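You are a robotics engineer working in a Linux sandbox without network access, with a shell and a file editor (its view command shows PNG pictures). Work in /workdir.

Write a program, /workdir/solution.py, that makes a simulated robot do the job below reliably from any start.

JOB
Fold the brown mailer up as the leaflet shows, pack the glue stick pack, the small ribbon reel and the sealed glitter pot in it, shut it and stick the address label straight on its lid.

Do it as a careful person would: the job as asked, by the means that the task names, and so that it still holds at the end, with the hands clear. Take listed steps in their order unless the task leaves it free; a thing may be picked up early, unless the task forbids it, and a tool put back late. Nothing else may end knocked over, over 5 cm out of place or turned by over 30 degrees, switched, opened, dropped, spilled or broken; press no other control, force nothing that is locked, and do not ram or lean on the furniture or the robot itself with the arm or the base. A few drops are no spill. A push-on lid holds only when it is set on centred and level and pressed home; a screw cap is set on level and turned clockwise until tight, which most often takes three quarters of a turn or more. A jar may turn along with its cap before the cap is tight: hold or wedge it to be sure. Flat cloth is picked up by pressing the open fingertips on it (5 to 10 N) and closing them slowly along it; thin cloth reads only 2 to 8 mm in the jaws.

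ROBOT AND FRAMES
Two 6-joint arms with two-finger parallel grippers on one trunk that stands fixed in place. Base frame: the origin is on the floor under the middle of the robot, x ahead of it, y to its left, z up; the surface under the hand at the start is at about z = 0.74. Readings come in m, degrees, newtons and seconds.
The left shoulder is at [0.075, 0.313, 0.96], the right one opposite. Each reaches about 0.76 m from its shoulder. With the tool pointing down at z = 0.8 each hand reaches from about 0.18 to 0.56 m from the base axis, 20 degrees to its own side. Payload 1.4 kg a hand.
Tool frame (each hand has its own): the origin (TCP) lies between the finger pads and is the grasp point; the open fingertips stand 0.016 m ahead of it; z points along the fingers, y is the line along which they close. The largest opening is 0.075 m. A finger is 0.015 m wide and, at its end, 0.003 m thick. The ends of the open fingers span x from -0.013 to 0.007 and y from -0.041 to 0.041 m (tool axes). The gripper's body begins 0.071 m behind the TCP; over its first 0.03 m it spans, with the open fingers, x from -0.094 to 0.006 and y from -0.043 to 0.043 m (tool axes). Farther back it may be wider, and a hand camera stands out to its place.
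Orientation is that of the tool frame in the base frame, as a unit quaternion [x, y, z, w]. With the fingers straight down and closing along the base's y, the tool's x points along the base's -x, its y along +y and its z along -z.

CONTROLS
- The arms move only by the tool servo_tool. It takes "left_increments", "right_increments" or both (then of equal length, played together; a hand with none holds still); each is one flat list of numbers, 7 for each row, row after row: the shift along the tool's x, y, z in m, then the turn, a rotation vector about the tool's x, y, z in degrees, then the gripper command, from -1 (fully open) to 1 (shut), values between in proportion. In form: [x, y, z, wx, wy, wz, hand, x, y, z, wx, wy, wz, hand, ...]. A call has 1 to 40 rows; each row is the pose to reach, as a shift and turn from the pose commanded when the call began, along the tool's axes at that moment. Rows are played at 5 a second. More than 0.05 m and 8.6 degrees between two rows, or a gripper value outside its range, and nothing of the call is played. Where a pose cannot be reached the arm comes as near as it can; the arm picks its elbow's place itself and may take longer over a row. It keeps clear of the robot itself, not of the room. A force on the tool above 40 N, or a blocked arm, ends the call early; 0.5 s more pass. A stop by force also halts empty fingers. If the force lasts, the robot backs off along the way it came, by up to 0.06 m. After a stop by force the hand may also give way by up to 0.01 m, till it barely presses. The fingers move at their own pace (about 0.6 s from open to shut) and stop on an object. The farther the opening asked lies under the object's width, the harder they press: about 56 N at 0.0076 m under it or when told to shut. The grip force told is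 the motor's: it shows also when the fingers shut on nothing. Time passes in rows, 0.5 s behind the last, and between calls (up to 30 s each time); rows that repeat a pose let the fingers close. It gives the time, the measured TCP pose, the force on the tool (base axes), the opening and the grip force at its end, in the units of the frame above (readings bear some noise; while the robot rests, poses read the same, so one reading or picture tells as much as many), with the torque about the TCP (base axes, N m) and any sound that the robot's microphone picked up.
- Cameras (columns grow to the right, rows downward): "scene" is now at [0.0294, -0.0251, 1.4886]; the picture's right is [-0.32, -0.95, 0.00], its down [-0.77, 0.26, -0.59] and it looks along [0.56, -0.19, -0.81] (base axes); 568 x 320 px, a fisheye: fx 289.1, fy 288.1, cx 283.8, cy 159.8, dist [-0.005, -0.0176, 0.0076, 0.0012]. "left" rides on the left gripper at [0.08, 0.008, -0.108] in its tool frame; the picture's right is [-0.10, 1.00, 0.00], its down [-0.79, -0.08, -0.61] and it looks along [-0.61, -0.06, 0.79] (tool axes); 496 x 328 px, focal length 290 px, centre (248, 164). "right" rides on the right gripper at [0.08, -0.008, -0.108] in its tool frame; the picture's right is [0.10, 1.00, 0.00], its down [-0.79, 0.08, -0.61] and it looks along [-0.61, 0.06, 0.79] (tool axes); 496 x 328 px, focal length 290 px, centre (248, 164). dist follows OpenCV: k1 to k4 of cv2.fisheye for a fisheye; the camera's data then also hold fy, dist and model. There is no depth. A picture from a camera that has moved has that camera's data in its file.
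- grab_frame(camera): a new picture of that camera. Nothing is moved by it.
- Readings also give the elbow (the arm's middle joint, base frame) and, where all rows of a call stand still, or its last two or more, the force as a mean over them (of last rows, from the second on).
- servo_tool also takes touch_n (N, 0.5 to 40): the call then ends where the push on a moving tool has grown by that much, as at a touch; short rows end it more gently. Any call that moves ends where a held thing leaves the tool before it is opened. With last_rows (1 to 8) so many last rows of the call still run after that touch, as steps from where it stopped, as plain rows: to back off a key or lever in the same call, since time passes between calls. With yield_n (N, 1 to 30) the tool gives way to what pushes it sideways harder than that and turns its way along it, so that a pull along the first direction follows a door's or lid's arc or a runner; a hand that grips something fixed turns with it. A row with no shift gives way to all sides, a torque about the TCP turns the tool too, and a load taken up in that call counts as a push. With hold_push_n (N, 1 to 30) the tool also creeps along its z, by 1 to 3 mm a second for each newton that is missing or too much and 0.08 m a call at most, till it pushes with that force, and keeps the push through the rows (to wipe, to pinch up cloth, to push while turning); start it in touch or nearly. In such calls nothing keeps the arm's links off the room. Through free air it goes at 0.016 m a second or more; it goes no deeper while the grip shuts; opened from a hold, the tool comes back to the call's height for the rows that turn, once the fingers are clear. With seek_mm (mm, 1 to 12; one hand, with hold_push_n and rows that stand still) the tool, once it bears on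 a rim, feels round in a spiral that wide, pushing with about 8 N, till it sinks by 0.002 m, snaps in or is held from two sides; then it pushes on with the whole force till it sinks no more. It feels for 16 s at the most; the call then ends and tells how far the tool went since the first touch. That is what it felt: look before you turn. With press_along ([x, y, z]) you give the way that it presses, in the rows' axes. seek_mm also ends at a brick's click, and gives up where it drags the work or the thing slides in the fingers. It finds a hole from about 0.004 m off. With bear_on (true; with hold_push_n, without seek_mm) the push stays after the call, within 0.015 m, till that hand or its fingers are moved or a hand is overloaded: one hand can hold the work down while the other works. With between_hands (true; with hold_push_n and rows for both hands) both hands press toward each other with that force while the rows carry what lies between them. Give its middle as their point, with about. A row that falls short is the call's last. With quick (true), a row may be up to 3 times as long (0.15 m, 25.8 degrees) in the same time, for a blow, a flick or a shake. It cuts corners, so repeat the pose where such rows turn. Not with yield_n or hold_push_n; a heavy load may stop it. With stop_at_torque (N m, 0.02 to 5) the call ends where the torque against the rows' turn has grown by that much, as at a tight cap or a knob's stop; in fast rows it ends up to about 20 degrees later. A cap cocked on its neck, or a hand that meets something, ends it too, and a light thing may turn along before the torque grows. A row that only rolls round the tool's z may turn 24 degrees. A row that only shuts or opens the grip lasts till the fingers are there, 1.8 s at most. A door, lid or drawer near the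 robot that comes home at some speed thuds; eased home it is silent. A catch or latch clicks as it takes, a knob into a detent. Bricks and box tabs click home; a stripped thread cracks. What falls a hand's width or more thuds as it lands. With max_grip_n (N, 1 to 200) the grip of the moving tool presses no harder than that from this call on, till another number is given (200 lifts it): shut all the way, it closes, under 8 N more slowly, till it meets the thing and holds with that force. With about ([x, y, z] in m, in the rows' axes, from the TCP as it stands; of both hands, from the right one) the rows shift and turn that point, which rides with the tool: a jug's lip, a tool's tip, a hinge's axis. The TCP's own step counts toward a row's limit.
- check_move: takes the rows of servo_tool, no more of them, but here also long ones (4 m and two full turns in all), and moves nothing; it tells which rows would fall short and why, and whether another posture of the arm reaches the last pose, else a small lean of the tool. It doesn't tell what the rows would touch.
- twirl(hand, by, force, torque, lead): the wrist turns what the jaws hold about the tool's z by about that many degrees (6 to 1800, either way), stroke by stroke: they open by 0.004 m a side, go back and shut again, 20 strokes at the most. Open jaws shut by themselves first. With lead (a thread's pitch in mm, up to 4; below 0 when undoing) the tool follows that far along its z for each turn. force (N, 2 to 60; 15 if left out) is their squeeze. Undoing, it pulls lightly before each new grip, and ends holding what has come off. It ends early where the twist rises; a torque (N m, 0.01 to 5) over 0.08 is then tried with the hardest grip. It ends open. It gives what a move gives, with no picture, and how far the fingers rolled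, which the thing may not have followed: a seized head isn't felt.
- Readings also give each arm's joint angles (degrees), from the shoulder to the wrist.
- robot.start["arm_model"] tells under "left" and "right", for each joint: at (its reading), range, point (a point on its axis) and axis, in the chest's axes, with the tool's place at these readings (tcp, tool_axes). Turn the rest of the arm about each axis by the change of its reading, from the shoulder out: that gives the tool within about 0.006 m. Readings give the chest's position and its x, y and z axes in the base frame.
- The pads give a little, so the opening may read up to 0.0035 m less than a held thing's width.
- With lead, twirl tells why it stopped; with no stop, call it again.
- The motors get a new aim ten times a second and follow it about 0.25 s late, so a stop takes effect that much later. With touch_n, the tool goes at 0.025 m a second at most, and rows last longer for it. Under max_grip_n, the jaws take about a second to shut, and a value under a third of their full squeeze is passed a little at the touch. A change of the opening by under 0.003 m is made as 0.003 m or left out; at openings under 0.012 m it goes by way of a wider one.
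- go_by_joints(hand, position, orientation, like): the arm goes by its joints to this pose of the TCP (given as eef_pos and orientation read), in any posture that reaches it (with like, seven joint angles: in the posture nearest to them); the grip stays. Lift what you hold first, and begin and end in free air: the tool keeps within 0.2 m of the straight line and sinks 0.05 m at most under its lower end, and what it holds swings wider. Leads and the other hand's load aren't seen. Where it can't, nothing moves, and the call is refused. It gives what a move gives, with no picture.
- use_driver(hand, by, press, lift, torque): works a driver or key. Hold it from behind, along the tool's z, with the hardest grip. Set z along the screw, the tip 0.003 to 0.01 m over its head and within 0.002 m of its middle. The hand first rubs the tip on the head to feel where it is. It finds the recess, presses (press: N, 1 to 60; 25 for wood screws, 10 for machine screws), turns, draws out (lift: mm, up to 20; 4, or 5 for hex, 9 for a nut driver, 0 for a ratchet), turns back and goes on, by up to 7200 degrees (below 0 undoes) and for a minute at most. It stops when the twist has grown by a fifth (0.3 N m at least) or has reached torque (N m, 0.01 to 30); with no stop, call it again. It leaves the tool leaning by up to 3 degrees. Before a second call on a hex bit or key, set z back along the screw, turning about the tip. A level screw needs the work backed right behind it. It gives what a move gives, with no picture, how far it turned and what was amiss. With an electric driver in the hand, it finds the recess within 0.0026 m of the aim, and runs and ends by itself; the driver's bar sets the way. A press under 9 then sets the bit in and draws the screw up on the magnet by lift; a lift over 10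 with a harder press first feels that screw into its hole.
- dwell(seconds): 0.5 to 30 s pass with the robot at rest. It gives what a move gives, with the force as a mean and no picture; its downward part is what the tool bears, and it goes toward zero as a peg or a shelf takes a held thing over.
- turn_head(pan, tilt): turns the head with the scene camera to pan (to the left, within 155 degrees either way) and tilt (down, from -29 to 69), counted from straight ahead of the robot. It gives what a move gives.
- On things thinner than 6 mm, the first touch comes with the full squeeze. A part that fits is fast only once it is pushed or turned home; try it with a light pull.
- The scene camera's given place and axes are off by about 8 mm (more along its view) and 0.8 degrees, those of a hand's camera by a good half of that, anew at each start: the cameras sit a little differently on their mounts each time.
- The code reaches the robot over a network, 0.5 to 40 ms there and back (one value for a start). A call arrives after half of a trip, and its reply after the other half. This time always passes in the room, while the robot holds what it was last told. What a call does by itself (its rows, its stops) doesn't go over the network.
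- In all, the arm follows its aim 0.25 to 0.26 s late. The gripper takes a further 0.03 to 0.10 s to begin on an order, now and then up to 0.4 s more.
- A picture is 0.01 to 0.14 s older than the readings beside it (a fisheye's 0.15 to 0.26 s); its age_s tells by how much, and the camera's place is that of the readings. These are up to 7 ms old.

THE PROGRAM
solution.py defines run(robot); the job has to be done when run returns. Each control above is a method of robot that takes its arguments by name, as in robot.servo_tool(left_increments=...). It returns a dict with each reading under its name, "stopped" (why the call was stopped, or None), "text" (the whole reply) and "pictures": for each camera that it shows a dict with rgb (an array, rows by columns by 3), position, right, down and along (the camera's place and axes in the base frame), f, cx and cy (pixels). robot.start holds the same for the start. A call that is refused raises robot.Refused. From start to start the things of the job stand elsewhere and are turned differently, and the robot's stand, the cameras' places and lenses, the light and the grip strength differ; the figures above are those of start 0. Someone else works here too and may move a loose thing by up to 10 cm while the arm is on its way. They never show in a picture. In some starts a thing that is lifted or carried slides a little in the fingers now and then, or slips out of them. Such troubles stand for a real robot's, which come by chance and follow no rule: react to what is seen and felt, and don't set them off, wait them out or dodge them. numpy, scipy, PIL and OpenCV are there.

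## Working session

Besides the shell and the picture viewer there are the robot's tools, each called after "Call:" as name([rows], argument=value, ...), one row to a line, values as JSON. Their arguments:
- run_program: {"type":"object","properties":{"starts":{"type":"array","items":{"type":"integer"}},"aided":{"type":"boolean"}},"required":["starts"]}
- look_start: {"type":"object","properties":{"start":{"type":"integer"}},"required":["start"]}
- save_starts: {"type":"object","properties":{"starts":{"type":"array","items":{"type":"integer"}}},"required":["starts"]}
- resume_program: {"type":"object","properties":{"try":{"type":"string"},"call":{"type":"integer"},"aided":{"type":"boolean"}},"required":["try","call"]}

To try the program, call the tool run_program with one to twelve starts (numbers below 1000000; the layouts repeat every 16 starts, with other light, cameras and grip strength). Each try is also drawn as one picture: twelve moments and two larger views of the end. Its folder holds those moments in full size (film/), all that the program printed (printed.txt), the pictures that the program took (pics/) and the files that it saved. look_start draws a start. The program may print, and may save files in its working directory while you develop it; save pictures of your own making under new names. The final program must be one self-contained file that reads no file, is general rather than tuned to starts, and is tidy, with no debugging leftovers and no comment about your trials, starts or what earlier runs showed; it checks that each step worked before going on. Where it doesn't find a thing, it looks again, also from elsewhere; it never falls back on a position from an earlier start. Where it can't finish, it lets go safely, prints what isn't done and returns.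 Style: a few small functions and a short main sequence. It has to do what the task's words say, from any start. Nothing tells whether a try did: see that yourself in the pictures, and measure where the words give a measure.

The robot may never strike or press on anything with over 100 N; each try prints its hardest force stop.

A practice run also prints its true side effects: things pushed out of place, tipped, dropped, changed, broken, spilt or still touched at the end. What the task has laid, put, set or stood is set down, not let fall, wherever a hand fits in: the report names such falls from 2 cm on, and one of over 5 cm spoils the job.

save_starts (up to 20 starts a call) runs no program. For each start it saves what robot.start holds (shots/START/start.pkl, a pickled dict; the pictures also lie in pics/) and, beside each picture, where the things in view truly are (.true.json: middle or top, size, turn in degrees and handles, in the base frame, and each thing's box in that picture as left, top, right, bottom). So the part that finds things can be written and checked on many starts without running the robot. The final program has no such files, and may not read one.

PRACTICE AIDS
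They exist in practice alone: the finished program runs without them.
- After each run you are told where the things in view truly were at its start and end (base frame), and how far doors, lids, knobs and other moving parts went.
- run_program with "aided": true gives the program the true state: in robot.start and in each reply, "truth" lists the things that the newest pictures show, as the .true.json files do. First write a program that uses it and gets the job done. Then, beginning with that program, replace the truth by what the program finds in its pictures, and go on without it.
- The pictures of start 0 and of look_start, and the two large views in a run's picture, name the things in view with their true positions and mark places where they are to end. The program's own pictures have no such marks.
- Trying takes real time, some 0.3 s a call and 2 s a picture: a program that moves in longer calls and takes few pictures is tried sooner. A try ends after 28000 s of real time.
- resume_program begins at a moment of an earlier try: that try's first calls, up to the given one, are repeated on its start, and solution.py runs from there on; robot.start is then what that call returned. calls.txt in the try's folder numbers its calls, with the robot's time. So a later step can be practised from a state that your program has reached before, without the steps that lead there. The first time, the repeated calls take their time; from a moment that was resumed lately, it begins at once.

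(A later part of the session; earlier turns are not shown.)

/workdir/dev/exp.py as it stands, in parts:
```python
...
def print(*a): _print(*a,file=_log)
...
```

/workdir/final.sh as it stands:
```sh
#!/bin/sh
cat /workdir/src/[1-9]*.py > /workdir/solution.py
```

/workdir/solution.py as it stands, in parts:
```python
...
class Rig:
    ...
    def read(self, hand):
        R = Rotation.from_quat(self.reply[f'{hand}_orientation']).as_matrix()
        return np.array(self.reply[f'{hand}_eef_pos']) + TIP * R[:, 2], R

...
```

```bash
cd /workdir && ./final.sh && wc -l solution.py && python3 -c "import ast;ast.parse(open('solution.py').read());print('ok')" && ls runs | tail -5
```

```text
1983 solution.py
ok
104_start91
105_start24
105_start28
105_start65
105_start76
```

Call:
run_program(starts=[96,97,98,99,100,101,102,103,104,105,106,107], aided=false)

```text
start 96: the program ran to its end; ended at 1060 s after 616 calls; force stops 0; side effects: none; picture: runs/106_start96/film.png
truly, at the start (base frame, m): brown mailer middle [0.37, -0.067, 0.741], turned -91.0 degrees; glue stick pack middle [0.353, 0.374, 0.761], turned 141.0 degrees; brown mailer inside top [0.374, -0.067, 0.743], turned -91.0 degrees; small ribbon reel middle [0.579, 0.309, 0.76], turned 126.0 degrees; sealed glitter pot middle [0.491, 0.235, 0.765], turned 174.0 degrees; address label middle [0.452, -0.402, 0.815], turned -60.0 degrees; brown mailer right front ear middle [0.292, -0.173, 0.741], turned to -0.0 degrees (shut 90.0, open 0.0); brown mailer front wall middle [0.292, -0.066, 0.741], turned to 0.0 degrees (shut 90.0, open 0.0); brown mailer right outer wall middle [0.369, -0.182, 0.741], turned to -0.0 degrees (shut 90.0, open 0.0); brown mailer right wall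 top middle [0.369, -0.212, 0.741], turned to -0.0 degrees (shut 90.0, open 0.0); brown mailer right inner wall middle [0.368, -0.241, 0.741], turned to -0.0 degrees (shut 90.0, open 0.0); brown mailer right back ear middle [0.446, -0.175, 0.741], turned to 0.0 degrees (shut 90.0, open 0.0); brown mailer back wall middle [0.448, -0.068, 0.741], turned to -0.0 degrees (shut 90.0, open 0.0); brown mailer left front ear middle [0.295, 0.041, 0.741], turned to -0.0 degrees (shut 90.0, open 0.0); brown mailer left outer wall middle [0.371, 0.048, 0.741], turned to -0.0 degrees (shut 90.0, open 0.0); brown mailer left wall top middle [0.372, 0.078, 0.741], turned to -0.0 degrees (shut 90.0, open 0.0)
truly, at the end (base frame, m): address label middle [0.425, -0.059, 0.794], turned -87.0 degrees; label feeder middle [0.491, -0.379, 0.777], turned -60.0 degrees; order parts board middle [0.44, 0.295, 0.746], turned -90.0 degrees
truly, parts that move: brown mailer right front ear turns from 90 (shut) to 0 (open) degrees: -0 at the start, -23.8 to 165.9 on the way, 89.4 at the end; brown mailer front wall turns from 90 (shut) to 0 (open) degrees: 0 at the start, 0 to 144.8 on the way, 89.3 at the end; brown mailer right outer wall turns from 90 (shut) to 0 (open) degrees: -0 at the start, -0.1 to 90.5 on the way, 89.5 at the end; brown mailer right wall top turns from 90 (shut) to 0 (open) degrees: -0 at the start, -0 to 98.5 on the way, 87.1 at the end; brown mailer right inner wall turns from 90 (shut) to 0 (open) degrees: -0 at the start, -0.9 to 108.5 on the way, 92.1 at the end; brown mailer right back ear turns from 90 (shut) to 0 (open) degrees: 0 at the start, -30.2 to 152.8 on the way, 89.4 at the end; brown mailer back wall turns from 90 (shut) to 0 (open) degrees: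 -0 at the start, -0 to 147.4 on the way, 91.2 at the end; brown mailer left front ear turns from 90 (shut) to 0 (open) degrees: -0 at the start, -23.8 to 161.4 on the way, 89.4 at the end

start 97: the program ran to its end; ended at 1094 s after 657 calls; force stops 0; side effects: none; picture: runs/106_start97/film.png
truly, at the start (base frame, m): brown mailer middle [0.471, -0.197, 0.741], turned -123.0 degrees; glue stick pack middle [0.633, 0.179, 0.761], turned -46.0 degrees; brown mailer inside top [0.474, -0.199, 0.743], turned -123.0 degrees; small ribbon reel middle [0.413, 0.123, 0.76], turned -8.0 degrees; sealed glitter pot middle [0.549, 0.278, 0.765], turned -108.0 degrees; address label middle [0.565, -0.491, 0.815], turned -65.0 degrees; brown mailer right inner wall middle [0.375, -0.342, 0.741], turned to -0.0 degrees (shut 90.0, open 0.0); brown mailer left front ear middle [0.465, -0.065, 0.741], turned to -0.0 degrees (shut 90.0, open 0.0); order parts board middle [0.532, 0.213, 0.746], turned -91.0 degrees; brown mailer right wall top middle [0.391, -0.318, 0.741], turned to -0.0 degrees (shut 90.0, open 0.0); brown mailer right outer wall middle [0.408, -0.293, 0.741], turned to -0.0 degrees (shut 90.0, open 0.0); brown mailer right back ear middle [0.476, -0.328, 0.741], turned to 0.0 degrees (shut 90.0, open 0.0); brown mailer front wall middle [0.405, -0.154, 0.741], turned to 0.0 degrees (shut 90.0, open 0.0); label feeder middle [0.606, -0.472, 0.777], turned -65.0 degrees; brown mailer left inner wall middle [0.566, -0.051, 0.741], turned to -0.0 degrees (shut 90.0, open 0.0); brown mailer left wall top middle [0.55, -0.075, 0.741], turned to -0.0 degrees (shut 90.0, open 0.0)
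truly, at the end (base frame, m): address label middle [0.419, -0.16, 0.794], turned -92.0 degrees; brown mailer right wall top middle [0.415, -0.22, 0.795], turned to 87.8 degrees (shut 90.0, open 0.0); brown mailer right inner wall middle [0.415, -0.216, 0.769], turned to 91.4 degrees (shut 90.0, open 0.0); label feeder middle [0.606, -0.472, 0.777], turned -65.0 degrees
truly, parts that move: brown mailer right inner wall turns from 90 (shut) to 0 (open) degrees: -0 at the start, -1 to 110.3 on the way, 91.4 at the end; brown mailer left front ear turns from 90 (shut) to 0 (open) degrees: -0 at the start, -25.1 to 154.5 on the way, 89.4 at the end; brown mailer right wall top turns from 90 (shut) to 0 (open) degrees: -0 at the start, -0 to 98.3 on the way, 87.8 at the end; brown mailer right outer wall turns from 90 (shut) to 0 (open) degrees: -0 at the start, -0.1 to 90.4 on the way, 89.5 at the end; brown mailer right back ear turns from 90 (shut) to 0 (open) degrees: 0 at the start, -28.1 to 154.9 on the way, 89.4 at the end; brown mailer front wall turns from 90 (shut) to 0 (open) degrees: 0 at the start, 0 to 145.3 on the way, 89.3 at the end; brown mailer left inner wall turns from 90 (shut) to 0 (open) degrees: -0 at the start, -0 to 111.8 on the way, 84.4 at the end; brown mailer left wall top turns from 90 (shut) to 0 (open) degrees: -0 at the start, -0 to 99.3 on the way, 94.8 at the end

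start 98: the program ran to its end; ended at 1105 s after 653 calls; force stops 0; side effects: none; picture: runs/106_start98/film.png
truly, at the start (base frame, m): brown mailer middle [0.447, -0.11, 0.741], turned 163.0 degrees; glue stick pack middle [0.453, 0.117, 0.761], turned 0.0 degrees; brown mailer inside top [0.446, -0.114, 0.743], turned 163.0 degrees; small ribbon reel middle [0.348, 0.133, 0.764], turned 65.0 degrees; sealed glitter pot middle [0.504, 0.278, 0.76], turned 90.0 degrees; address label middle [0.395, -0.485, 0.815], turned -103.0 degrees; label feeder middle [0.439, -0.495, 0.777], turned -103.0 degrees; brown mailer right front ear middle [0.366, -0.006, 0.741], turned to -0.0 degrees (shut 90.0, open 0.0); order parts board middle [0.436, 0.193, 0.746], turned -96.0 degrees; brown mailer right inner wall middle [0.28, -0.061, 0.741], turned to -0.0 degrees (shut 90.0, open 0.0); brown mailer right wall top middle [0.308, -0.069, 0.741], turned to -0.0 degrees (shut 90.0, open 0.0); brown mailer right outer wall middle [0.337, -0.077, 0.741], turned to -0.0 degrees (shut 90.0, open 0.0); brown mailer tuck flap middle [0.382, -0.328, 0.741], turned to -0.0 degrees (shut 90.0, open 0.0); brown mailer front wall middle [0.469, -0.036, 0.741], turned to 0.0 degrees (shut 90.0, open 0.0); brown mailer right back ear middle [0.322, -0.153, 0.741], turned to 0.0 degrees (shut 90.0, open 0.0); brown mailer lid middle [0.403, -0.258, 0.741], turned to -0.0 degrees (shut 90.0, open 0.0)
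truly, at the end (base frame, m): address label middle [0.405, -0.152, 0.794], turned -89.0 degrees; label feeder middle [0.439, -0.495, 0.777], turned -103.0 degrees; brown mailer right wall top middle [0.406, -0.213, 0.795], turned to 89.1 degrees (shut 90.0, open 0.0); brown mailer right outer wall middle [0.406, -0.217, 0.768], turned to 89.5 degrees (shut 90.0, open 0.0); brown mailer right inner wall middle [0.406, -0.21, 0.769], turned to 90.1 degrees (shut 90.0, open 0.0); order parts board middle [0.436, 0.193, 0.746], turned -96.0 degrees
truly, parts that move: brown mailer right front ear turns from 90 (shut) to 0 (open) degrees: -0 at the start, -21.1 to 162.7 on the way, 89.4 at the end; brown mailer right inner wall turns from 90 (shut) to 0 (open) degrees: -0 at the start, -0.7 to 111.6 on the way, 90.1 at the end; brown mailer right wall top turns from 90 (shut) to 0 (open) degrees: -0 at the start, -0 to 98.5 on the way, 89.1 at the end; brown mailer right outer wall turns from 90 (shut) to 0 (open) degrees: -0 at the start, -0.1 to 90.4 on the way, 89.5 at the end; brown mailer tuck flap turns from 90 (shut) to 0 (open) degrees: -0 at the start, -1.1 to 139 on the way, 88.2 at the end; brown mailer front wall turns from 90 (shut) to 0 (open) degrees: 0 at the start, 0 to 143.9 on the way, 89.3 at the end; brown mailer right back ear turns from 90 (shut) to 0 (open) degrees: 0 at the start, -29 to 151.4 on the way, 89.4 at the end; brown mailer lid turns from 90 (shut) to 0 (open) degrees: -0 at the start, -66.2 to 91.5 on the way, 91.3 at the end

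start 99: the program ran to its end; ended at 1193 s after 676 calls; force stops 0; side effects: none; picture: runs/106_start99/film.png
truly, at the start (base frame, m): brown mailer middle [0.501, -0.127, 0.741], turned -15.0 degrees; glue stick pack middle [0.599, 0.299, 0.761], turned 120.0 degrees; brown mailer inside top [0.502, -0.123, 0.743], turned -15.0 degrees; small ribbon reel middle [0.427, 0.323, 0.764], turned -173.0 degrees; sealed glitter pot middle [0.367, 0.205, 0.765], turned -139.0 degrees; address label middle [0.436, -0.366, 0.815], turned -110.0 degrees; label feeder middle [0.479, -0.381, 0.777], turned -110.0 degrees; order parts board middle [0.482, 0.251, 0.746], turned -92.0 degrees; brown mailer left front ear middle [0.378, -0.173, 0.741], turned to -0.0 degrees (shut 90.0, open 0.0); brown mailer front wall middle [0.481, -0.202, 0.741], turned to 0.0 degrees (shut 90.0, open 0.0); brown mailer right front ear middle [0.585, -0.228, 0.741], turned to -0.0 degrees (shut 90.0, open 0.0)
truly, at the end (base frame, m): address label middle [0.431, -0.076, 0.794], turned -90.0 degrees; label feeder middle [0.479, -0.381, 0.777], turned -110.0 degrees; order parts board middle [0.482, 0.252, 0.746], turned -92.0 degrees
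truly, parts that move: brown mailer left front ear turns from 90 (shut) to 0 (open) degrees: -0 at the start, -25.4 to 158.8 on the way, 89.4 at the end; brown mailer front wall turns from 90 (shut) to 0 (open) degrees: 0 at the start, -0.1 to 145.4 on the way, 89.3 at the end; brown mailer right front ear turns from 90 (shut) to 0 (open) degrees: -0 at the start, -25.4 to 165.3 on the way, 89.4 at the end; brown mailer left outer wall turns from 90 (shut) to 0 (open) degrees: -0 at the start, -0.1 to 90.5 on the way, 89.5 at the end; brown mailer left wall top turns from 90 (shut) to 0 (open) degrees: -0 at the start, -0.1 to 99.4 on the way, 94.5 at the end; brown mailer left back ear turns from 90 (shut) to 0 (open) degrees: 0 at the start, -31.5 to 152.6 on the way, 89.4 at the end; brown mailer left inner wall turns from 90 (shut) to 0 (open) degrees: -0 at the start, -0 to 111.2 on the way, 84.7 at the end; brown mailer back wall turns from 90 (shut) to 0 (open) degrees: -0 at the start, -0 to 147.7 on the way, 91.2 at the end

start 100: the program ran to its end; ended at 1146 s after 652 calls; force stops 0; side effects: none; picture: runs/106_start100/film.png
truly, at the start (base frame, m): brown mailer middle [0.392, -0.023, 0.741], turned 8.0 degrees; glue stick pack middle [0.285, 0.384, 0.761], turned 71.0 degrees; brown mailer inside top [0.392, -0.019, 0.743], turned 8.0 degrees; small ribbon reel middle [0.352, 0.276, 0.764], turned -121.0 degrees; sealed glitter pot middle [0.372, 0.421, 0.765], turned -106.0 degrees; address label middle [0.322, -0.377, 0.815], turned -59.0 degrees; label feeder middle [0.361, -0.354, 0.777], turned -59.0 degrees; brown mailer tuck flap middle [0.361, 0.202, 0.741], turned to -0.0 degrees (shut 90.0, open 0.0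); brown mailer lid middle [0.371, 0.13, 0.741], turned to -0.0 degrees (shut 90.0, open 0.0); brown mailer left lid wing middle [0.276, 0.117, 0.741], turned to 0.0 degrees (shut 90.0, open 0.0); order parts board middle [0.388, 0.352, 0.746], turned -79.0 degrees; brown mailer right lid wing middle [0.466, 0.144, 0.741], turned to 0.0 degrees (shut 90.0, open 0.0); brown mailer back wall middle [0.382, 0.054, 0.741], turned to -0.0 degrees (shut 90.0, open 0.0); brown mailer left back ear middle [0.276, 0.038, 0.741], turned to 0.0 degrees (shut 90.0, open 0.0); brown mailer right back ear middle [0.488, 0.067, 0.741], turned to 0.0 degrees (shut 90.0, open 0.0); brown mailer left outer wall middle [0.279, -0.039, 0.741], turned to -0.0 degrees (shut 90.0, open 0.0)
truly, at the end (base frame, m): address label middle [0.428, -0.013, 0.794], turned -86.0 degrees; label feeder middle [0.361, -0.354, 0.777], turned -59.0 degrees; order parts board middle [0.388, 0.352, 0.746], turned -79.0 degrees
truly, parts that move: brown mailer tuck flap turns from 90 (shut) to 0 (open) degrees: -0 at the start, -1.7 to 139.1 on the way, 88.1 at the end; brown mailer lid turns from 90 (shut) to 0 (open) degrees: -0 at the start, -70.9 to 91.5 on the way, 91.4 at the end; brown mailer left lid wing turns from 90 (shut) to 0 (open) degrees: 0 at the start, 0 to 172 on the way, 90.3 at the end; brown mailer right lid wing turns from 90 (shut) to 0 (open) degrees: 0 at the start, 0 to 172 on the way, 88.9 at the end; brown mailer back wall turns from 90 (shut) to 0 (open) degrees: -0 at the start, -0 to 145.8 on the way, 91.2 at the end; brown mailer left back ear turns from 90 (shut) to 0 (open) degrees: 0 at the start, -26.7 to 146.7 on the way, 89.4 at the end; brown mailer right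 back ear turns from 90 (shut) to 0 (open) degrees: 0 at the start, -26.7 to 158.6 on the way, 89.4 at the end; brown mailer left outer wall turns from 90 (shut) to 0 (open) degrees: -0 at the start, -0.1 to 90.5 on the way, 89.5 at the end

start 101: the program ran to its end; ended at 1108 s after 639 calls; force stops 1, the hardest at 40 N; side effects: none; picture: runs/106_start101/film.png
truly, at the start (base frame, m): brown mailer middle [0.433, -0.063, 0.741], turned 133.0 degrees; glue stick pack middle [0.402, 0.225, 0.761], turned -56.0 degrees; brown mailer inside top [0.43, -0.065, 0.743], turned 133.0 degrees; small ribbon reel middle [0.309, 0.156, 0.761], turned -132.0 degrees; sealed glitter pot middle [0.333, 0.304, 0.765], turned -148.0 degrees; address label middle [0.361, -0.404, 0.815], turned -75.0 degrees; brown mailer lid middle [0.321, -0.168, 0.741], turned to -0.0 degrees (shut 90.0, open 0.0); brown mailer right lid wing middle [0.254, -0.099, 0.741], turned to 0.0 degrees (shut 90.0, open 0.0); brown mailer right inner wall middle [0.314, 0.064, 0.741], turned to -0.0 degrees (shut 90.0, open 0.0); brown mailer back wall middle [0.376, -0.116, 0.741], turned to -0.0 degrees (shut 90.0, open 0.0); brown mailer right back ear middle [0.304, -0.037, 0.741], turned to 0.0 degrees (shut 90.0, open 0.0); brown mailer right wall top middle [0.334, 0.043, 0.741], turned to -0.0 degrees (shut 90.0, open 0.0); brown mailer tuck flap middle [0.268, -0.218, 0.741], turned to -0.0 degrees (shut 90.0, open 0.0); order parts board middle [0.359, 0.231, 0.746], turned -113.0 degrees; brown mailer right outer wall middle [0.355, 0.021, 0.741], turned to -0.0 degrees (shut 90.0, open 0.0); brown mailer right front ear middle [0.416, 0.068, 0.741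], turned to -0.0 degrees (shut 90.0, open 0.0)
truly, at the end (base frame, m): address label middle [0.409, -0.12, 0.794], turned -90.0 degrees; label feeder middle [0.405, -0.391, 0.777], turned -75.0 degrees; order parts board middle [0.36, 0.23, 0.746], turned -112.0 degrees; brown mailer right wall top middle [0.409, -0.182, 0.795], turned to 89.8 degrees (shut 90.0, open 0.0); brown mailer right outer wall middle [0.409, -0.185, 0.768], turned to 89.5 degrees (shut 90.0, open 0.0); brown mailer right inner wall middle [0.409, -0.178, 0.769], turned to 89.4 degrees (shut 90.0, open 0.0)
truly, parts that move: brown mailer lid turns from 90 (shut) to 0 (open) degrees: -0 at the start, -67.6 to 91.5 on the way, 91.4 at the end; brown mailer right lid wing turns from 90 (shut) to 0 (open) degrees: 0 at the start, 0 to 172 on the way, 88.8 at the end; brown mailer right inner wall turns from 90 (shut) to 0 (open) degrees: -0 at the start, -0.4 to 112.1 on the way, 89.4 at the end; brown mailer back wall turns from 90 (shut) to 0 (open) degrees: -0 at the start, -0 to 147 on the way, 91.2 at the end; brown mailer right back ear turns from 90 (shut) to 0 (open) degrees: 0 at the start, -28.5 to 147.9 on the way, 89.5 at the end; brown mailer right wall top turns from 90 (shut) to 0 (open) degrees: -0 at the start, -0 to 98.3 on the way, 89.8 at the end; brown mailer tuck flap turns from 90 (shut) to 0 (open) degrees: -0 at the start, -0.8 to 135.5 on the way, 88.1 at the end; brown mailer right outer wall turns from 90 (shut) to 0 (open) degrees: -0 at the start, -0.1 to 90.5 on the way, 89.5 at the end

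start 102: the program ran to its end; ended at 1155 s after 716 calls; force stops 0; side effects: none; picture: runs/106_start102/film.png
truly, at the start (base frame, m): brown mailer middle [0.35, 0.023, 0.741], turned -157.0 degrees; glue stick pack middle [0.328, 0.303, 0.76], turned -124.0 degrees; brown mailer inside top [0.351, 0.02, 0.743], turned -157.0 degrees; small ribbon reel middle [0.437, 0.34, 0.764], turned 0.0 degrees; sealed glitter pot middle [0.318, 0.482, 0.76], turned -146.0 degrees; address label middle [0.319, -0.298, 0.815], turned -94.0 degrees; brown mailer right outer wall middle [0.244, -0.021, 0.741], turned to -0.0 degrees (shut 90.0, open 0.0); brown mailer right front ear middle [0.221, 0.052, 0.741], turned to -0.0 degrees (shut 90.0, open 0.0); brown mailer right wall top middle [0.216, -0.033, 0.741], turned to -0.0 degrees (shut 90.0, open 0.0); brown mailer front wall middle [0.32, 0.095, 0.741], turned to 0.0 degrees (shut 90.0, open 0.0); brown mailer right inner wall middle [0.19, -0.044, 0.741], turned to -0.0 degrees (shut 90.0, open 0.0); brown mailer right back ear middle [0.281, -0.089, 0.741], turned to 0.0 degrees (shut 90.0, open 0.0); brown mailer back wall middle [0.38, -0.049, 0.741], turned to -0.0 degrees (shut 90.0, open 0.0); order parts board middle [0.401, 0.399, 0.746], turned -83.0 degrees; brown mailer left front ear middle [0.419, 0.136, 0.741], turned to -0.0 degrees (shut 90.0, open 0.0); brown mailer right lid wing middle [0.322, -0.157, 0.741], turned to 0.0 degrees (shut 90.0, open 0.0)
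truly, at the end (base frame, m): address label middle [0.319, -0.297, 0.815], turned -95.0 degrees; order parts board middle [0.396, 0.405, 0.746], turned -86.0 degrees; label feeder middle [0.365, -0.301, 0.777], turned -95.0 degrees
truly, parts that move: brown mailer right outer wall turns from 90 (shut) to 0 (open) degrees: -0 at the start, -0.1 to 90.5 on the way, 89.5 at the end; brown mailer right front ear turns from 90 (shut) to 0 (open) degrees: -0 at the start, -27.2 to 159.3 on the way, 89.4 at the end; brown mailer right wall top turns from 90 (shut) to 0 (open) degrees: -0 at the start, -0 to 98 on the way, 87.3 at the end; brown mailer front wall turns from 90 (shut) to 0 (open) degrees: 0 at the start, 0 to 146 on the way, 89.3 at the end; brown mailer right inner wall turns from 90 (shut) to 0 (open) degrees: -0 at the start, -0 to 110.4 on the way, 91.9 at the end; brown mailer right back ear turns from 90 (shut) to 0 (open) degrees: 0 at the start, -27.9 to 153.3 on the way, 89.4 at the end; brown mailer back wall turns from 90 (shut) to 0 (open) degrees: -0 at the start, -0 to 146.4 on the way, 91.2 at the end; brown mailer left front ear turns from 90 (shut) to 0 (open) degrees: -0 at the start, -27.2 to 162 on the way, 89.4 at the end
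Gave up because the jaws caught the feeder. Not done: sticking the label on

start 103: the program ran to its end; ended at 1080 s after 628 calls; force stops 0; side effects: none; picture: runs/106_start103/film.png
truly, at the start (base frame, m): brown mailer middle [0.453, -0.046, 0.741], turned 117.0 degrees; glue stick pack middle [0.464, 0.342, 0.761], turned 144.0 degrees; brown mailer inside top [0.449, -0.048, 0.743], turned 117.0 degrees; small ribbon reel middle [0.378, 0.214, 0.76], turned -48.0 degrees; sealed glitter pot middle [0.355, 0.373, 0.765], turned 120.0 degrees; address label middle [0.411, -0.413, 0.815], turned -74.0 degrees; label feeder middle [0.454, -0.401, 0.777], turned -74.0 degrees; brown mailer right inner wall middle [0.374, 0.109, 0.741], turned to 0.0 degrees (shut 90.0, open 0.0); brown mailer right wall top middle [0.387, 0.083, 0.741], turned to -0.0 degrees (shut 90.0, open 0.0); brown mailer right outer wall middle [0.4, 0.056, 0.741], turned to -0.0 degrees (shut 90.0, open 0.0); brown mailer right back ear middle [0.336, 0.014, 0.741], turned to 0.0 degrees (shut 90.0, open 0.0); order parts board middle [0.414, 0.307, 0.746], turned -88.0 degrees; brown mailer right front ear middle [0.472, 0.084, 0.741], turned to -0.0 degrees (shut 90.0, open 0.0); brown mailer right lid wing middle [0.271, -0.032, 0.741], turned to 0.0 degrees (shut 90.0, open 0.0); brown mailer left lid wing middle [0.359, -0.203, 0.741], turned to 0.0 degrees (shut 90.0, open 0.0); brown mailer back wall middle [0.383, -0.082, 0.741], turned to -0.0 degrees (shut 90.0, open 0.0)
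truly, at the end (base frame, m): address label middle [0.417, -0.08, 0.794], turned -87.0 degrees; label feeder middle [0.454, -0.401, 0.777], turned -74.0 degrees; order parts board middle [0.414, 0.307, 0.746], turned -88.0 degrees
truly, parts that move: brown mailer right inner wall turns from 90 (shut) to 0 (open) degrees: 0 at the start, 0 to 112.4 on the way, 91.3 at the end; brown mailer right wall top turns from 90 (shut) to 0 (open) degrees: -0 at the start, -0 to 98.2 on the way, 88 at the end; brown mailer right outer wall turns from 90 (shut) to 0 (open) degrees: -0 at the start, -0.1 to 90.5 on the way, 89.5 at the end; brown mailer right back ear turns from 90 (shut) to 0 (open) degrees: 0 at the start, -28.4 to 155.5 on the way, 89.4 at the end; brown mailer right front ear turns from 90 (shut) to 0 (open) degrees: -0 at the start, -20.1 to 163.1 on the way, 89.4 at the end; brown mailer right lid wing turns from 90 (shut) to 0 (open) degrees: 0 at the start, 0 to 172 on the way, 88.8 at the end; brown mailer left lid wing turns from 90 (shut) to 0 (open) degrees: 0 at the start, 0 to 172 on the way, 90.5 at the end; brown mailer back wall turns from 90 (shut) to 0 (open) degrees: -0 at the start, -0 to 147 on the way, 91.3 at the end

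start 104: the program ran to its end; ended at 1098 s after 640 calls; force stops 1, the hardest at 40 N; side effects: none; picture: runs/106_start104/film.png
truly, at the start (base frame, m): brown mailer middle [0.435, -0.077, 0.741], turned -104.0 degrees; glue stick pack middle [0.566, 0.317, 0.761], turned -85.0 degrees; brown mailer inside top [0.438, -0.078, 0.743], turned -104.0 degrees; small ribbon reel middle [0.447, 0.254, 0.764], turned -3.0 degrees; sealed glitter pot middle [0.425, 0.343, 0.765], turned -71.0 degrees; address label middle [0.511, -0.366, 0.815], turned -82.0 degrees; brown mailer front wall middle [0.359, -0.058, 0.741], turned to 0.0 degrees (shut 90.0, open 0.0); brown mailer right front ear middle [0.334, -0.163, 0.741], turned to -0.0 degrees (shut 90.0, open 0.0); brown mailer left front ear middle [0.386, 0.045, 0.741], turned to -0.0 degrees (shut 90.0, open 0.0); brown mailer right outer wall middle [0.407, -0.189, 0.741], turned to -0.0 degrees (shut 90.0, open 0.0); brown mailer right wall top middle [0.399, -0.218, 0.741], turned to -0.0 degrees (shut 90.0, open 0.0); brown mailer right inner wall middle [0.392, -0.246, 0.741], turned to -0.0 degrees (shut 90.0, open 0.0); order parts board middle [0.453, 0.322, 0.746], turned -98.0 degrees; brown mailer left outer wall middle [0.463, 0.034, 0.741], turned to -0.0 degrees (shut 90.0, open 0.0); brown mailer back wall middle [0.51, -0.096, 0.741], turned to -0.0 degrees (shut 90.0, open 0.0); brown mailer right back ear middle [0.483, -0.2, 0.741], turned to 0.0 degrees (shut 90.0, open 0.0)
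truly, at the end (base frame, m): address label middle [0.41, -0.091, 0.794], turned -88.0 degrees; order parts board middle [0.453, 0.322, 0.746], turned -98.0 degrees; label feeder middle [0.556, -0.359, 0.777], turned -82.0 degrees
truly, parts that move: brown mailer front wall turns from 90 (shut) to 0 (open) degrees: 0 at the start, 0 to 147.2 on the way, 89.2 at the end; brown mailer right front ear turns from 90 (shut) to 0 (open) degrees: -0 at the start, -29.3 to 160.5 on the way, 89.4 at the end; brown mailer left front ear turns from 90 (shut) to 0 (open) degrees: -0 at the start, -29.3 to 155.4 on the way, 89.4 at the end; brown mailer right outer wall turns from 90 (shut) to 0 (open) degrees: -0 at the start, -0.1 to 90.5 on the way, 89.5 at the end; brown mailer right wall top turns from 90 (shut) to 0 (open) degrees: -0 at the start, -0 to 98 on the way, 87.6 at the end; brown mailer right inner wall turns from 90 (shut) to 0 (open) degrees: -0 at the start, -0 to 113 on the way, 91.6 at the end; brown mailer left outer wall turns from 90 (shut) to 0 (open) degrees: -0 at the start, -0.5 to 90.5 on the way, 89.5 at the end; brown mailer back wall turns from 90 (shut) to 0 (open) degrees: -0 at the start, -0 to 147.3 on the way, 91.2 at the end

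start 105: the program ran to its end; ended at 1074 s after 639 calls; force stops 0; side effects: none; picture: runs/106_start105/film.png
truly, at the start (base frame, m): brown mailer middle [0.428, 0.02, 0.741], turned -122.0 degrees; glue stick pack middle [0.567, 0.437, 0.757], turned -169.0 degrees; brown mailer inside top [0.431, 0.018, 0.743], turned -122.0 degrees; small ribbon reel middle [0.495, 0.286, 0.764], turned 36.0 degrees; sealed glitter pot middle [0.448, 0.405, 0.765], turned 146.0 degrees; address label middle [0.488, -0.289, 0.815], turned -122.0 degrees; label feeder middle [0.527, -0.314, 0.777], turned -122.0 degrees; brown mailer right inner wall middle [0.336, -0.128, 0.741], turned to -0.0 degrees (shut 90.0, open 0.0); brown mailer right wall top middle [0.351, -0.103, 0.741], turned to -0.0 degrees (shut 90.0, open 0.0); brown mailer right back ear middle [0.436, -0.112, 0.741], turned to 0.0 degrees (shut 90.0, open 0.0); brown mailer right outer wall middle [0.367, -0.078, 0.741], turned to -0.0 degrees (shut 90.0, open 0.0); brown mailer right lid wing middle [0.509, -0.144, 0.741], turned to 0.0 degrees (shut 90.0, open 0.0); order parts board middle [0.49, 0.346, 0.746], turned -90.0 degrees; brown mailer right front ear middle [0.306, -0.031, 0.741], turned to -0.0 degrees (shut 90.0, open 0.0)
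truly, at the end (base frame, m): address label middle [0.416, -0.018, 0.794], turned -85.0 degrees; order parts board middle [0.49, 0.346, 0.746], turned -90.0 degrees; label feeder middle [0.527, -0.314, 0.777], turned -122.0 degrees
truly, parts that move: brown mailer right inner wall turns from 90 (shut) to 0 (open) degrees: -0 at the start, -0 to 110.7 on the way, 90.8 at the end; brown mailer right wall top turns from 90 (shut) to 0 (open) degrees: -0 at the start, -0.1 to 99 on the way, 88.4 at the end; brown mailer right back ear turns from 90 (shut) to 0 (open) degrees: 0 at the start, -38.7 to 152.9 on the way, 89.4 at the end; brown mailer right outer wall turns from 90 (shut) to 0 (open) degrees: -0 at the start, -0.1 to 90.5 on the way, 89.5 at the end; brown mailer right lid wing turns from 90 (shut) to 0 (open) degrees: 0 at the start, 0 to 172 on the way, 88.8 at the end; brown mailer right front ear turns from 90 (shut) to 0 (open) degrees: -0 at the start, -39.7 to 164.3 on the way, 89.4 at the end; brown mailer front wall turns from 90 (shut) to 0 (open) degrees: 0 at the start, 0 to 149.6 on the way, 89.3 at the end; brown mailer back wall turns from 90 (shut) to 0 (open) degrees: -0 at the start, -0 to 149.4 on the way, 91.2 at the end

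start 106: the program ran to its end; ended at 1179 s after 678 calls; force stops 1, the hardest at 40 N; side effects: none; picture: runs/106_start106/film.png
truly, at the start (base frame, m): brown mailer middle [0.334, -0.08, 0.741], turned -132.0 degrees; glue stick pack middle [0.442, 0.246, 0.761], turned -96.0 degrees; brown mailer inside top [0.337, -0.083, 0.743], turned -132.0 degrees; small ribbon reel middle [0.218, 0.183, 0.76], turned 42.0 degrees; sealed glitter pot middle [0.372, 0.235, 0.765], turned -140.0 degrees; address label middle [0.312, -0.443, 0.815], turned -110.0 degrees; brown mailer right back ear middle [0.32, -0.211, 0.741], turned to 0.0 degrees (shut 90.0, open 0.0); brown mailer back wall middle [0.392, -0.132, 0.741], turned to -0.0 degrees (shut 90.0, open 0.0); brown mailer left front ear middle [0.348, 0.051, 0.741], turned to -0.0 degrees (shut 90.0, open 0.0); brown mailer right lid wing middle [0.386, -0.255, 0.741], turned to 0.0 degrees (shut 90.0, open 0.0); brown mailer right outer wall middle [0.257, -0.166, 0.741], turned to -0.0 degrees (shut 90.0, open 0.0); brown mailer lid middle [0.449, -0.183, 0.741], turned to -0.0 degrees (shut 90.0, open 0.0); brown mailer right wall top middle [0.238, -0.189, 0.741], turned to -0.0 degrees (shut 90.0, open 0.0); order parts board middle [0.357, 0.254, 0.746], turned -96.0 degrees; brown mailer left wall top middle [0.43, 0.028, 0.741], turned to -0.0 degrees (shut 90.0, open 0.0); brown mailer right inner wall middle [0.218, -0.21, 0.741], turned to -0.0 degrees (shut 90.0, open 0.0)
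truly, at the end (base frame, m): address label middle [0.426, -0.093, 0.794], turned -86.0 degrees; label feeder middle [0.355, -0.459, 0.777], turned -110.0 degrees; order parts board middle [0.357, 0.254, 0.746], turned -96.0 degrees
truly, parts that move: brown mailer right back ear turns from 90 (shut) to 0 (open) degrees: 0 at the start, -27.9 to 148.1 on the way, 89.4 at the end; brown mailer back wall turns from 90 (shut) to 0 (open) degrees: -0 at the start, -0 to 146.9 on the way, 91.2 at the end; brown mailer left front ear turns from 90 (shut) to 0 (open) degrees: -0 at the start, -23.3 to 159.6 on the way, 89.4 at the end; brown mailer right lid wing turns from 90 (shut) to 0 (open) degrees: 0 at the start, 0 to 172 on the way, 88.8 at the end; brown mailer right outer wall turns from 90 (shut) to 0 (open) degrees: -0 at the start, -0.1 to 90.4 on the way, 89.5 at the end; brown mailer lid turns from 90 (shut) to 0 (open) degrees: -0 at the start, -70.5 to 91.5 on the way, 91.5 at the end; brown mailer right wall top turns from 90 (shut) to 0 (open) degrees: -0 at the start, -0 to 93.1 on the way, 86.8 at the end; brown mailer left wall top turns from 90 (shut) to 0 (open) degrees: -0 at the start, -0.1 to 99 on the way, 94.8 at the end

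start 107: the program ran to its end; ended at 1191 s after 688 calls; force stops 0; side effects: none; picture: runs/106_start107/film.png
truly, at the start (base frame, m): brown mailer middle [0.447, -0.06, 0.741], turned 43.0 degrees; glue stick pack middle [0.493, 0.396, 0.754], turned 174.0 degrees; brown mailer inside top [0.445, -0.057, 0.743], turned 43.0 degrees; small ribbon reel middle [0.292, 0.367, 0.761], turned -98.0 degrees; sealed glitter pot middle [0.489, 0.279, 0.765], turned 4.0 degrees; address label middle [0.387, -0.323, 0.815], turned -59.0 degrees; label feeder middle [0.426, -0.299, 0.777], turned -59.0 degrees; brown mailer left inner wall middle [0.321, -0.179, 0.741], turned to -0.0 degrees (shut 90.0, open 0.0); brown mailer left wall top middle [0.342, -0.16, 0.741], turned to -0.0 degrees (shut 90.0, open 0.0); brown mailer left front ear middle [0.422, -0.189, 0.741], turned to -0.0 degrees (shut 90.0, open 0.0); order parts board middle [0.393, 0.284, 0.746], turned -86.0 degrees; brown mailer left outer wall middle [0.364, -0.139, 0.741], turned to -0.0 degrees (shut 90.0, open 0.0); brown mailer left back ear middle [0.317, -0.078, 0.741], turned to 0.0 degrees (shut 90.0, open 0.0); brown mailer front wall middle [0.501, -0.116, 0.741], turned to 0.0 degrees (shut 90.0, open 0.0)
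truly, at the end (base frame, m): address label middle [0.427, -0.044, 0.794], turned -84.0 degrees; label feeder middle [0.426, -0.299, 0.777], turned -59.0 degrees; order parts board middle [0.393, 0.284, 0.746], turned -86.0 degrees
truly, parts that move: brown mailer left inner wall turns from 90 (shut) to 0 (open) degrees: -0 at the start, -0.2 to 111.8 on the way, 84.4 at the end; brown mailer left wall top turns from 90 (shut) to 0 (open) degrees: -0 at the start, -0.1 to 99.4 on the way, 94.8 at the end; brown mailer left front ear turns from 90 (shut) to 0 (open) degrees: -0 at the start, -26 to 162.6 on the way, 89.4 at the end; brown mailer left outer wall turns from 90 (shut) to 0 (open) degrees: -0 at the start, -0.1 to 90.5 on the way, 89.5 at the end; brown mailer left back ear turns from 90 (shut) to 0 (open) degrees: 0 at the start, -28 to 153.2 on the way, 89.4 at the end; brown mailer front wall turns from 90 (shut) to 0 (open) degrees: 0 at the start, -0.1 to 145.6 on the way, 89.3 at the end; brown mailer left lid wing turns from 90 (shut) to 0 (open) degrees: 0 at the start, 0 to 172 on the way, 90.7 at the end; brown mailer back wall turns from 90 (shut) to 0 (open) degrees: -0 at the start, -0.2 to 146.9 on the way, 91.2 at the end
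```

View /workdir/runs/106_start102/film.png

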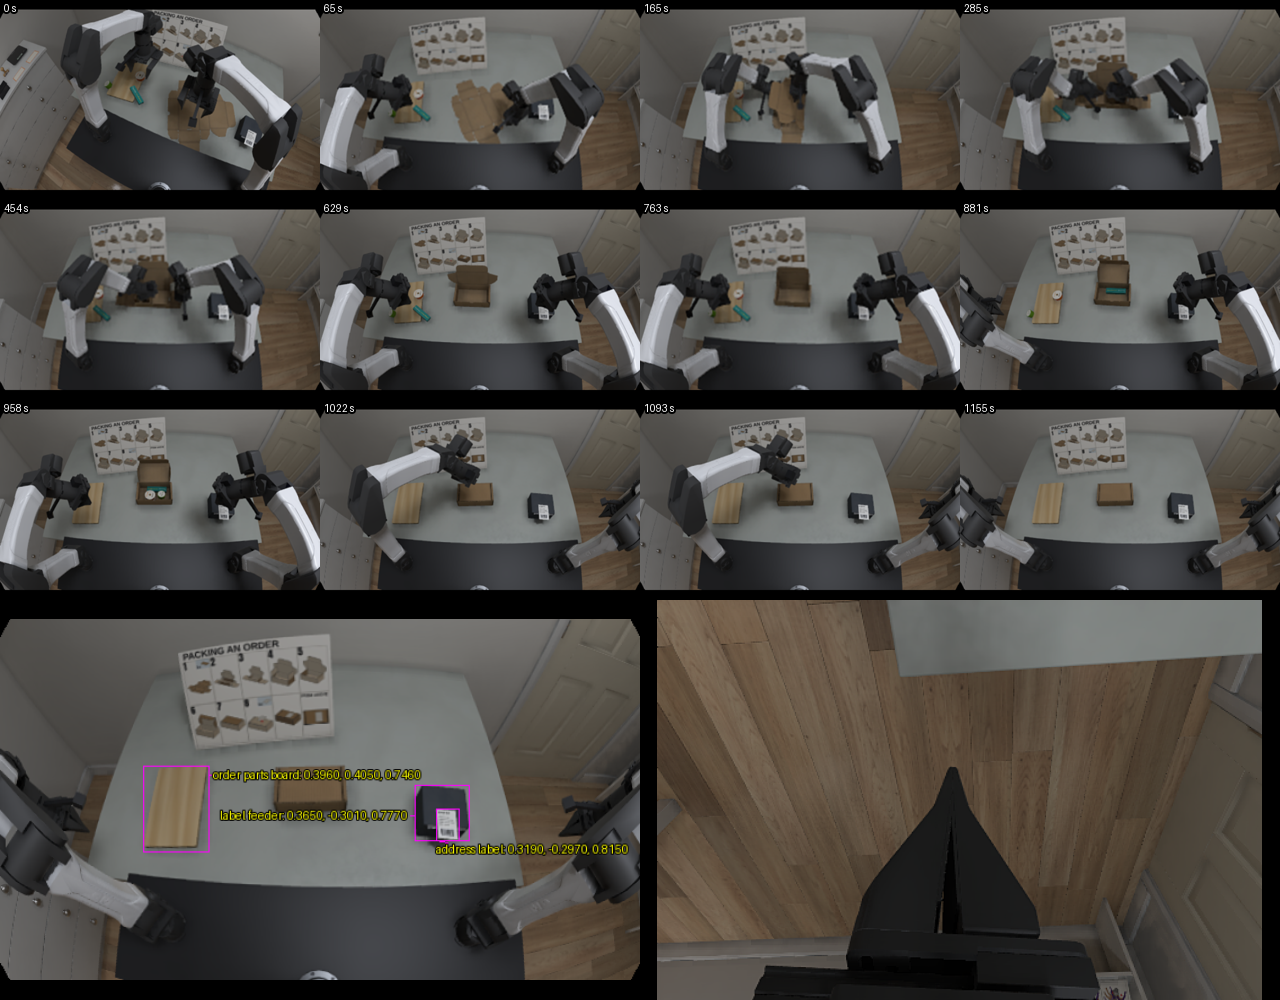

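```bash
cd /workdir && cat src/88_label.py && ls runs/106_start102 && ls runs/106_start102/pics | tail -40 && tail -90 runs/106_start102/calls.txt | cut -c1-220
```

```text
# ---------------------------------------------------------------- the label

FEEDER_TOP, LID_TOP = 0.075, 0.0555
LABEL_U = 0.02    # the leaflet shows the label this far to the right of the lid's middle
BITE = 0.014      # how far the label's free end goes between the jaws
DIP = 40          # the slope at which the label is brought onto the lid


def pincer(place, dip, swing):
    """A tool that closes from above and below, points along v, is swung to the left and then dipped."""
    return spin(-dip * place.u) @ spin(swing * Z) @ frame(place.v, -place.u)


def label_way(mailer, height, swing, shift=(0, 0)):
    """The way that holds the label's near end at this height over the lid, with its far end over or on its place."""
    free = 0.075 - BITE
    v = 0.038 - np.sqrt(free ** 2 - min(height, free * sind(DIP)) ** 2)
    return Way(mailer.at(LABEL_U + 0.004 + shift[0], v + shift[1], LID_TOP + height), pincer(mailer, DIP, swing), step=0.005)


def letting_go(mailer, way):
    """The ways in which the jaws open and are drawn off the label's near end."""
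    loose = way._replace(tip=way.tip + 0.007 * spin(-DIP * mailer.u) @ Z, opening=0.014)
    out = loose._replace(tip=loose.tip + 0.022 * mailer.u - 0.014 * mailer.v + 0.003 * Z)
    return [loose, out, out._replace(tip=out.tip + 0.04 * mailer.u + 0.005 * Z, step=0.012)]


def label_grasp(rig, seen):
    """The ways to look at the label, to come to its free end and to take it, and the tool's swing, with which the lid is in reach too."""
    label, choices = Place([*seen.centre[:2], seen.yaw]), []
    for swing in 24, 31, 38, 45, 52, 60:
        low = label_way(rig.mailer(), 0.005, swing)
        laying = [low, *letting_go(rig.mailer(), low)]
        for dip in 25, 35, 45:
            way = Way(label.at(0.004, BITE - 0.0375, seen.centre[2] - TABLE - 0.001), pincer(label, dip, swing), 0.03, step=0.012)
            before = way._replace(tip=way.tip - 0.028 * label.v + 0.003 * Z)
            ways = [raised(backed(way, 0.05), 0.035), before, way]
            choices.append((rig.ease('right', [*ways, raised(way, 0.05), *laying]) - dip / 5 - abs(swing - 31) / 5, ways, swing))
    return max(choices, key=lambda choice: choice[0])[1:]


def peel_label(rig):
    """Take the label off its feeder."""
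    park(rig, 'right', wide=True)
    seen = search(rig, LABEL, [0.45, -0.35, TABLE + FEEDER_TOP], 0.3)
    if not seen:
        raise Trouble('the label is not to be seen')
    viewpoint = label_grasp(rig, seen)[0][0]
    rig.arrive({'right': [raised(viewpoint, 0.03), viewpoint]})
    seen = rig.spot_label('right', seen.centre, seen.yaw)
    if not seen:
        raise Trouble('the label is no longer there')
    (_, before, way), swing = label_grasp(rig, seen)
    rig.arrive({'right': [before, way]})
    if rig.grip('right', 0) > 0.002:
        rig.grip('right', way.opening)
        rig.arrive({'right': [before]})
        raise Trouble('the jaws caught the feeder')
    rig.load['right'] = Load(way, swing)
    rig.arrive({'right': [Way(way.tip + height * Z, way.R, step=step) for height, step in ((0.02, 0.008), (0.05, 0.008), (0.085, 0.02))]})


def overlook_lid(rig):
    """Bring the left camera over the lid."""
    rig.arrive({'left': [Way(rig.mailer().at(-0.03, -0.01, 0.185), rig.mailer().tool(-25, -15, 150))]})
    rig.glance('left')
    return rig.mailer()


def label_on_lid(rig):
    return rig.spot_label('left', overlook_lid(rig).at(LABEL_U, 0, LID_TOP), rig.known.pose[2])


def line_up_label(rig):
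    """Hold the label over the lid and correct its place by the other hand's camera. Tells the swing and the shift."""
    mailer, swing, shift = overlook_lid(rig), rig.load['right'].angle, np.zeros(2)
    rig.move({'right': [label_way(mailer, 0.09, swing, (0.06, 0))._replace(step=0.03)]})
    for _ in range(4):
        rig.arrive({'right': [label_way(mailer, 0.055, swing, shift)._replace(step=0.02)]})
        due = rig.pose('right')[0] + (0.0375 - BITE) * (cosd(DIP) * mailer.v - sind(DIP) * Z) - 0.004 * mailer.u
        seen = rig.spot_label('left', due, rig.known.pose[2], -DIP - 3)
        if not seen and rig.width('right') < 0.00012:
            rig.load.clear()
            raise Trouble('the label is not in the hand')
        if not seen:
            break
        missed, turn = (due - seen.centre) @ mailer.axes[:, :2] - shift, rig.known.pose[2] - seen.yaw
        swing, shift = swing + turn, shift + missed + [(0.0375 - BITE) * sind(turn), 0]
        if abs(turn) < 1.5 and np.abs(missed).max() < 0.003:
            break
    return swing, shift


def lay_label(rig, swing, shift):
    """Lay the label down from its far end, hold that with the other hand, and draw the fingers out."""
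    mailer = rig.mailer()
    ways = [label_way(mailer, height, swing, shift) for height in (0.04, 0.03, 0.02, 0.012, 0.007)]
    rig.move({'right': ways})
    hold = touching(mailer.at(LABEL_U, 0.02, LID_TOP), mailer.tool(-30, 0, 270))
    come_down(rig, {'left': hold})
    press(rig, 'left', hold, 6)
    rig.load.clear()
    rig.arrive({'right': letting_go(mailer, ways[-1])})
    let_go(rig, {'left': hold}, 0.02)
    park(rig, 'right')


def rub_label(rig):
    """Press the label on all over."""
    mailer = rig.mailer()
    for v, u in (0.026, 0.012), (0.026, -0.012), (0, -0.012), (0, 0.012), (-0.026, 0.012), (-0.026, -0.012):
        dab = touching(mailer.at(LABEL_U + u, v, LID_TOP), mailer.tool(-20, -10, 270))
        rig.move({'left': [raised(dab, 0.012), dab._replace(step=0.004), dab._replace(force=-7 * Z), dab._replace(force=-7 * Z), raised(dab, 0.012)]})
calls.txt
film
film.png
pics
printed.txt
solution.py
686_left.json
686_left.png
687_right.json
687_right.png
690_left.json
690_left.png
691_left.json
691_left.png
694_scene.json
694_scene.png
697_right.json
697_right.png
711_scene.json
711_scene.png
712_left.json
712_left.png
713_right.json
713_right.png
716_left.json
716_left.png
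717_left.json
717_left.png
720_scene.json
720_scene.png
723_right.json
723_right.png
737_scene.json
737_scene.png
738_left.json
738_left.png
739_right.json
739_right.png
742_left.json
742_left.png
743_left.json
743_left.png
746_scene.json
746_scene.png
749_right.json
749_right.png
627 1033.9 s servo_tool
628 1035.0 s dwell
629 1036.0 s dwell
630 1037.3 s servo_tool
631 1038.3 s dwell
632 1039.2 s servo_tool
633 1040.4 s servo_tool
634 1041.4 s dwell
635 1042.4 s dwell
636 1047.8 s servo_tool
637 1048.8 s dwell
638 1048.8 s grab_frame
639 1048.8 s grab_frame
640 1048.8 s grab_frame
641 1051.8 s servo_tool
642 1052.8 s dwell
643 1052.8 s grab_frame
644 1052.8 s grab_frame
645 1057.9 s servo_tool
646 1058.9 s dwell
647 1058.9 s grab_frame
648 1062.7 s servo_tool
649 1063.7 s dwell
650 1063.7 s grab_frame
651 1066.2 s servo_tool
652 1067.2 s dwell
653 1068.2 s servo_tool
654 1069.1 s servo_tool
655 1070.2 s servo_tool
656 1071.2 s dwell
657 1072.5 s servo_tool
658 1073.5 s dwell
659 1074.4 s servo_tool
660 1075.5 s servo_tool
661 1076.5 s dwell
662 1081.9 s servo_tool
663 1082.9 s dwell
664 1082.9 s grab_frame
665 1082.9 s grab_frame
666 1082.9 s grab_frame
667 1085.9 s servo_tool
668 1086.9 s dwell
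669 1086.9 s grab_frame
670 1086.9 s grab_frame
671 1092.0 s servo_tool
672 1093.0 s dwell
673 1093.0 s grab_frame
674 1096.9 s servo_tool
675 1097.9 s dwell
676 1097.9 s grab_frame
677 1100.5 s servo_tool
678 1101.5 s dwell
679 1102.5 s servo_tool
680 1103.4 s servo_tool
681 1104.5 s servo_tool
682 1105.5 s dwell
683 1106.9 s servo_tool
684 1107.9 s dwell
685 1108.8 s servo_tool
686 1109.9 s servo_tool
687 1110.9 s dwell
688 1116.3 s servo_tool
689 1117.3 s dwell
690 1117.3 s grab_frame
691 1117.3 s grab_frame
692 1117.3 s grab_frame
693 1120.4 s servo_tool
694 1121.4 s dwell
695 1121.4 s grab_frame
696 1121.5 s grab_frame
697 1126.5 s servo_tool
698 1127.5 s dwell
699 1127.5 s grab_frame
700 1131.3 s servo_tool
701 1132.3 s dwell
702 1132.3 s grab_frame
703 1134.9 s servo_tool
704 1135.9 s dwell
705 1136.8 s servo_tool
706 1137.7 s servo_tool
707 1138.8 s servo_tool
708 1139.8 s dwell
709 1141.3 s servo_tool
710 1142.3 s dwell
711 1143.3 s dwell
712 1144.2 s servo_tool
713 1145.4 s servo_tool
714 1146.4 s dwell
715 1154.0 s servo_tool
716 1155.0 s dwell
```

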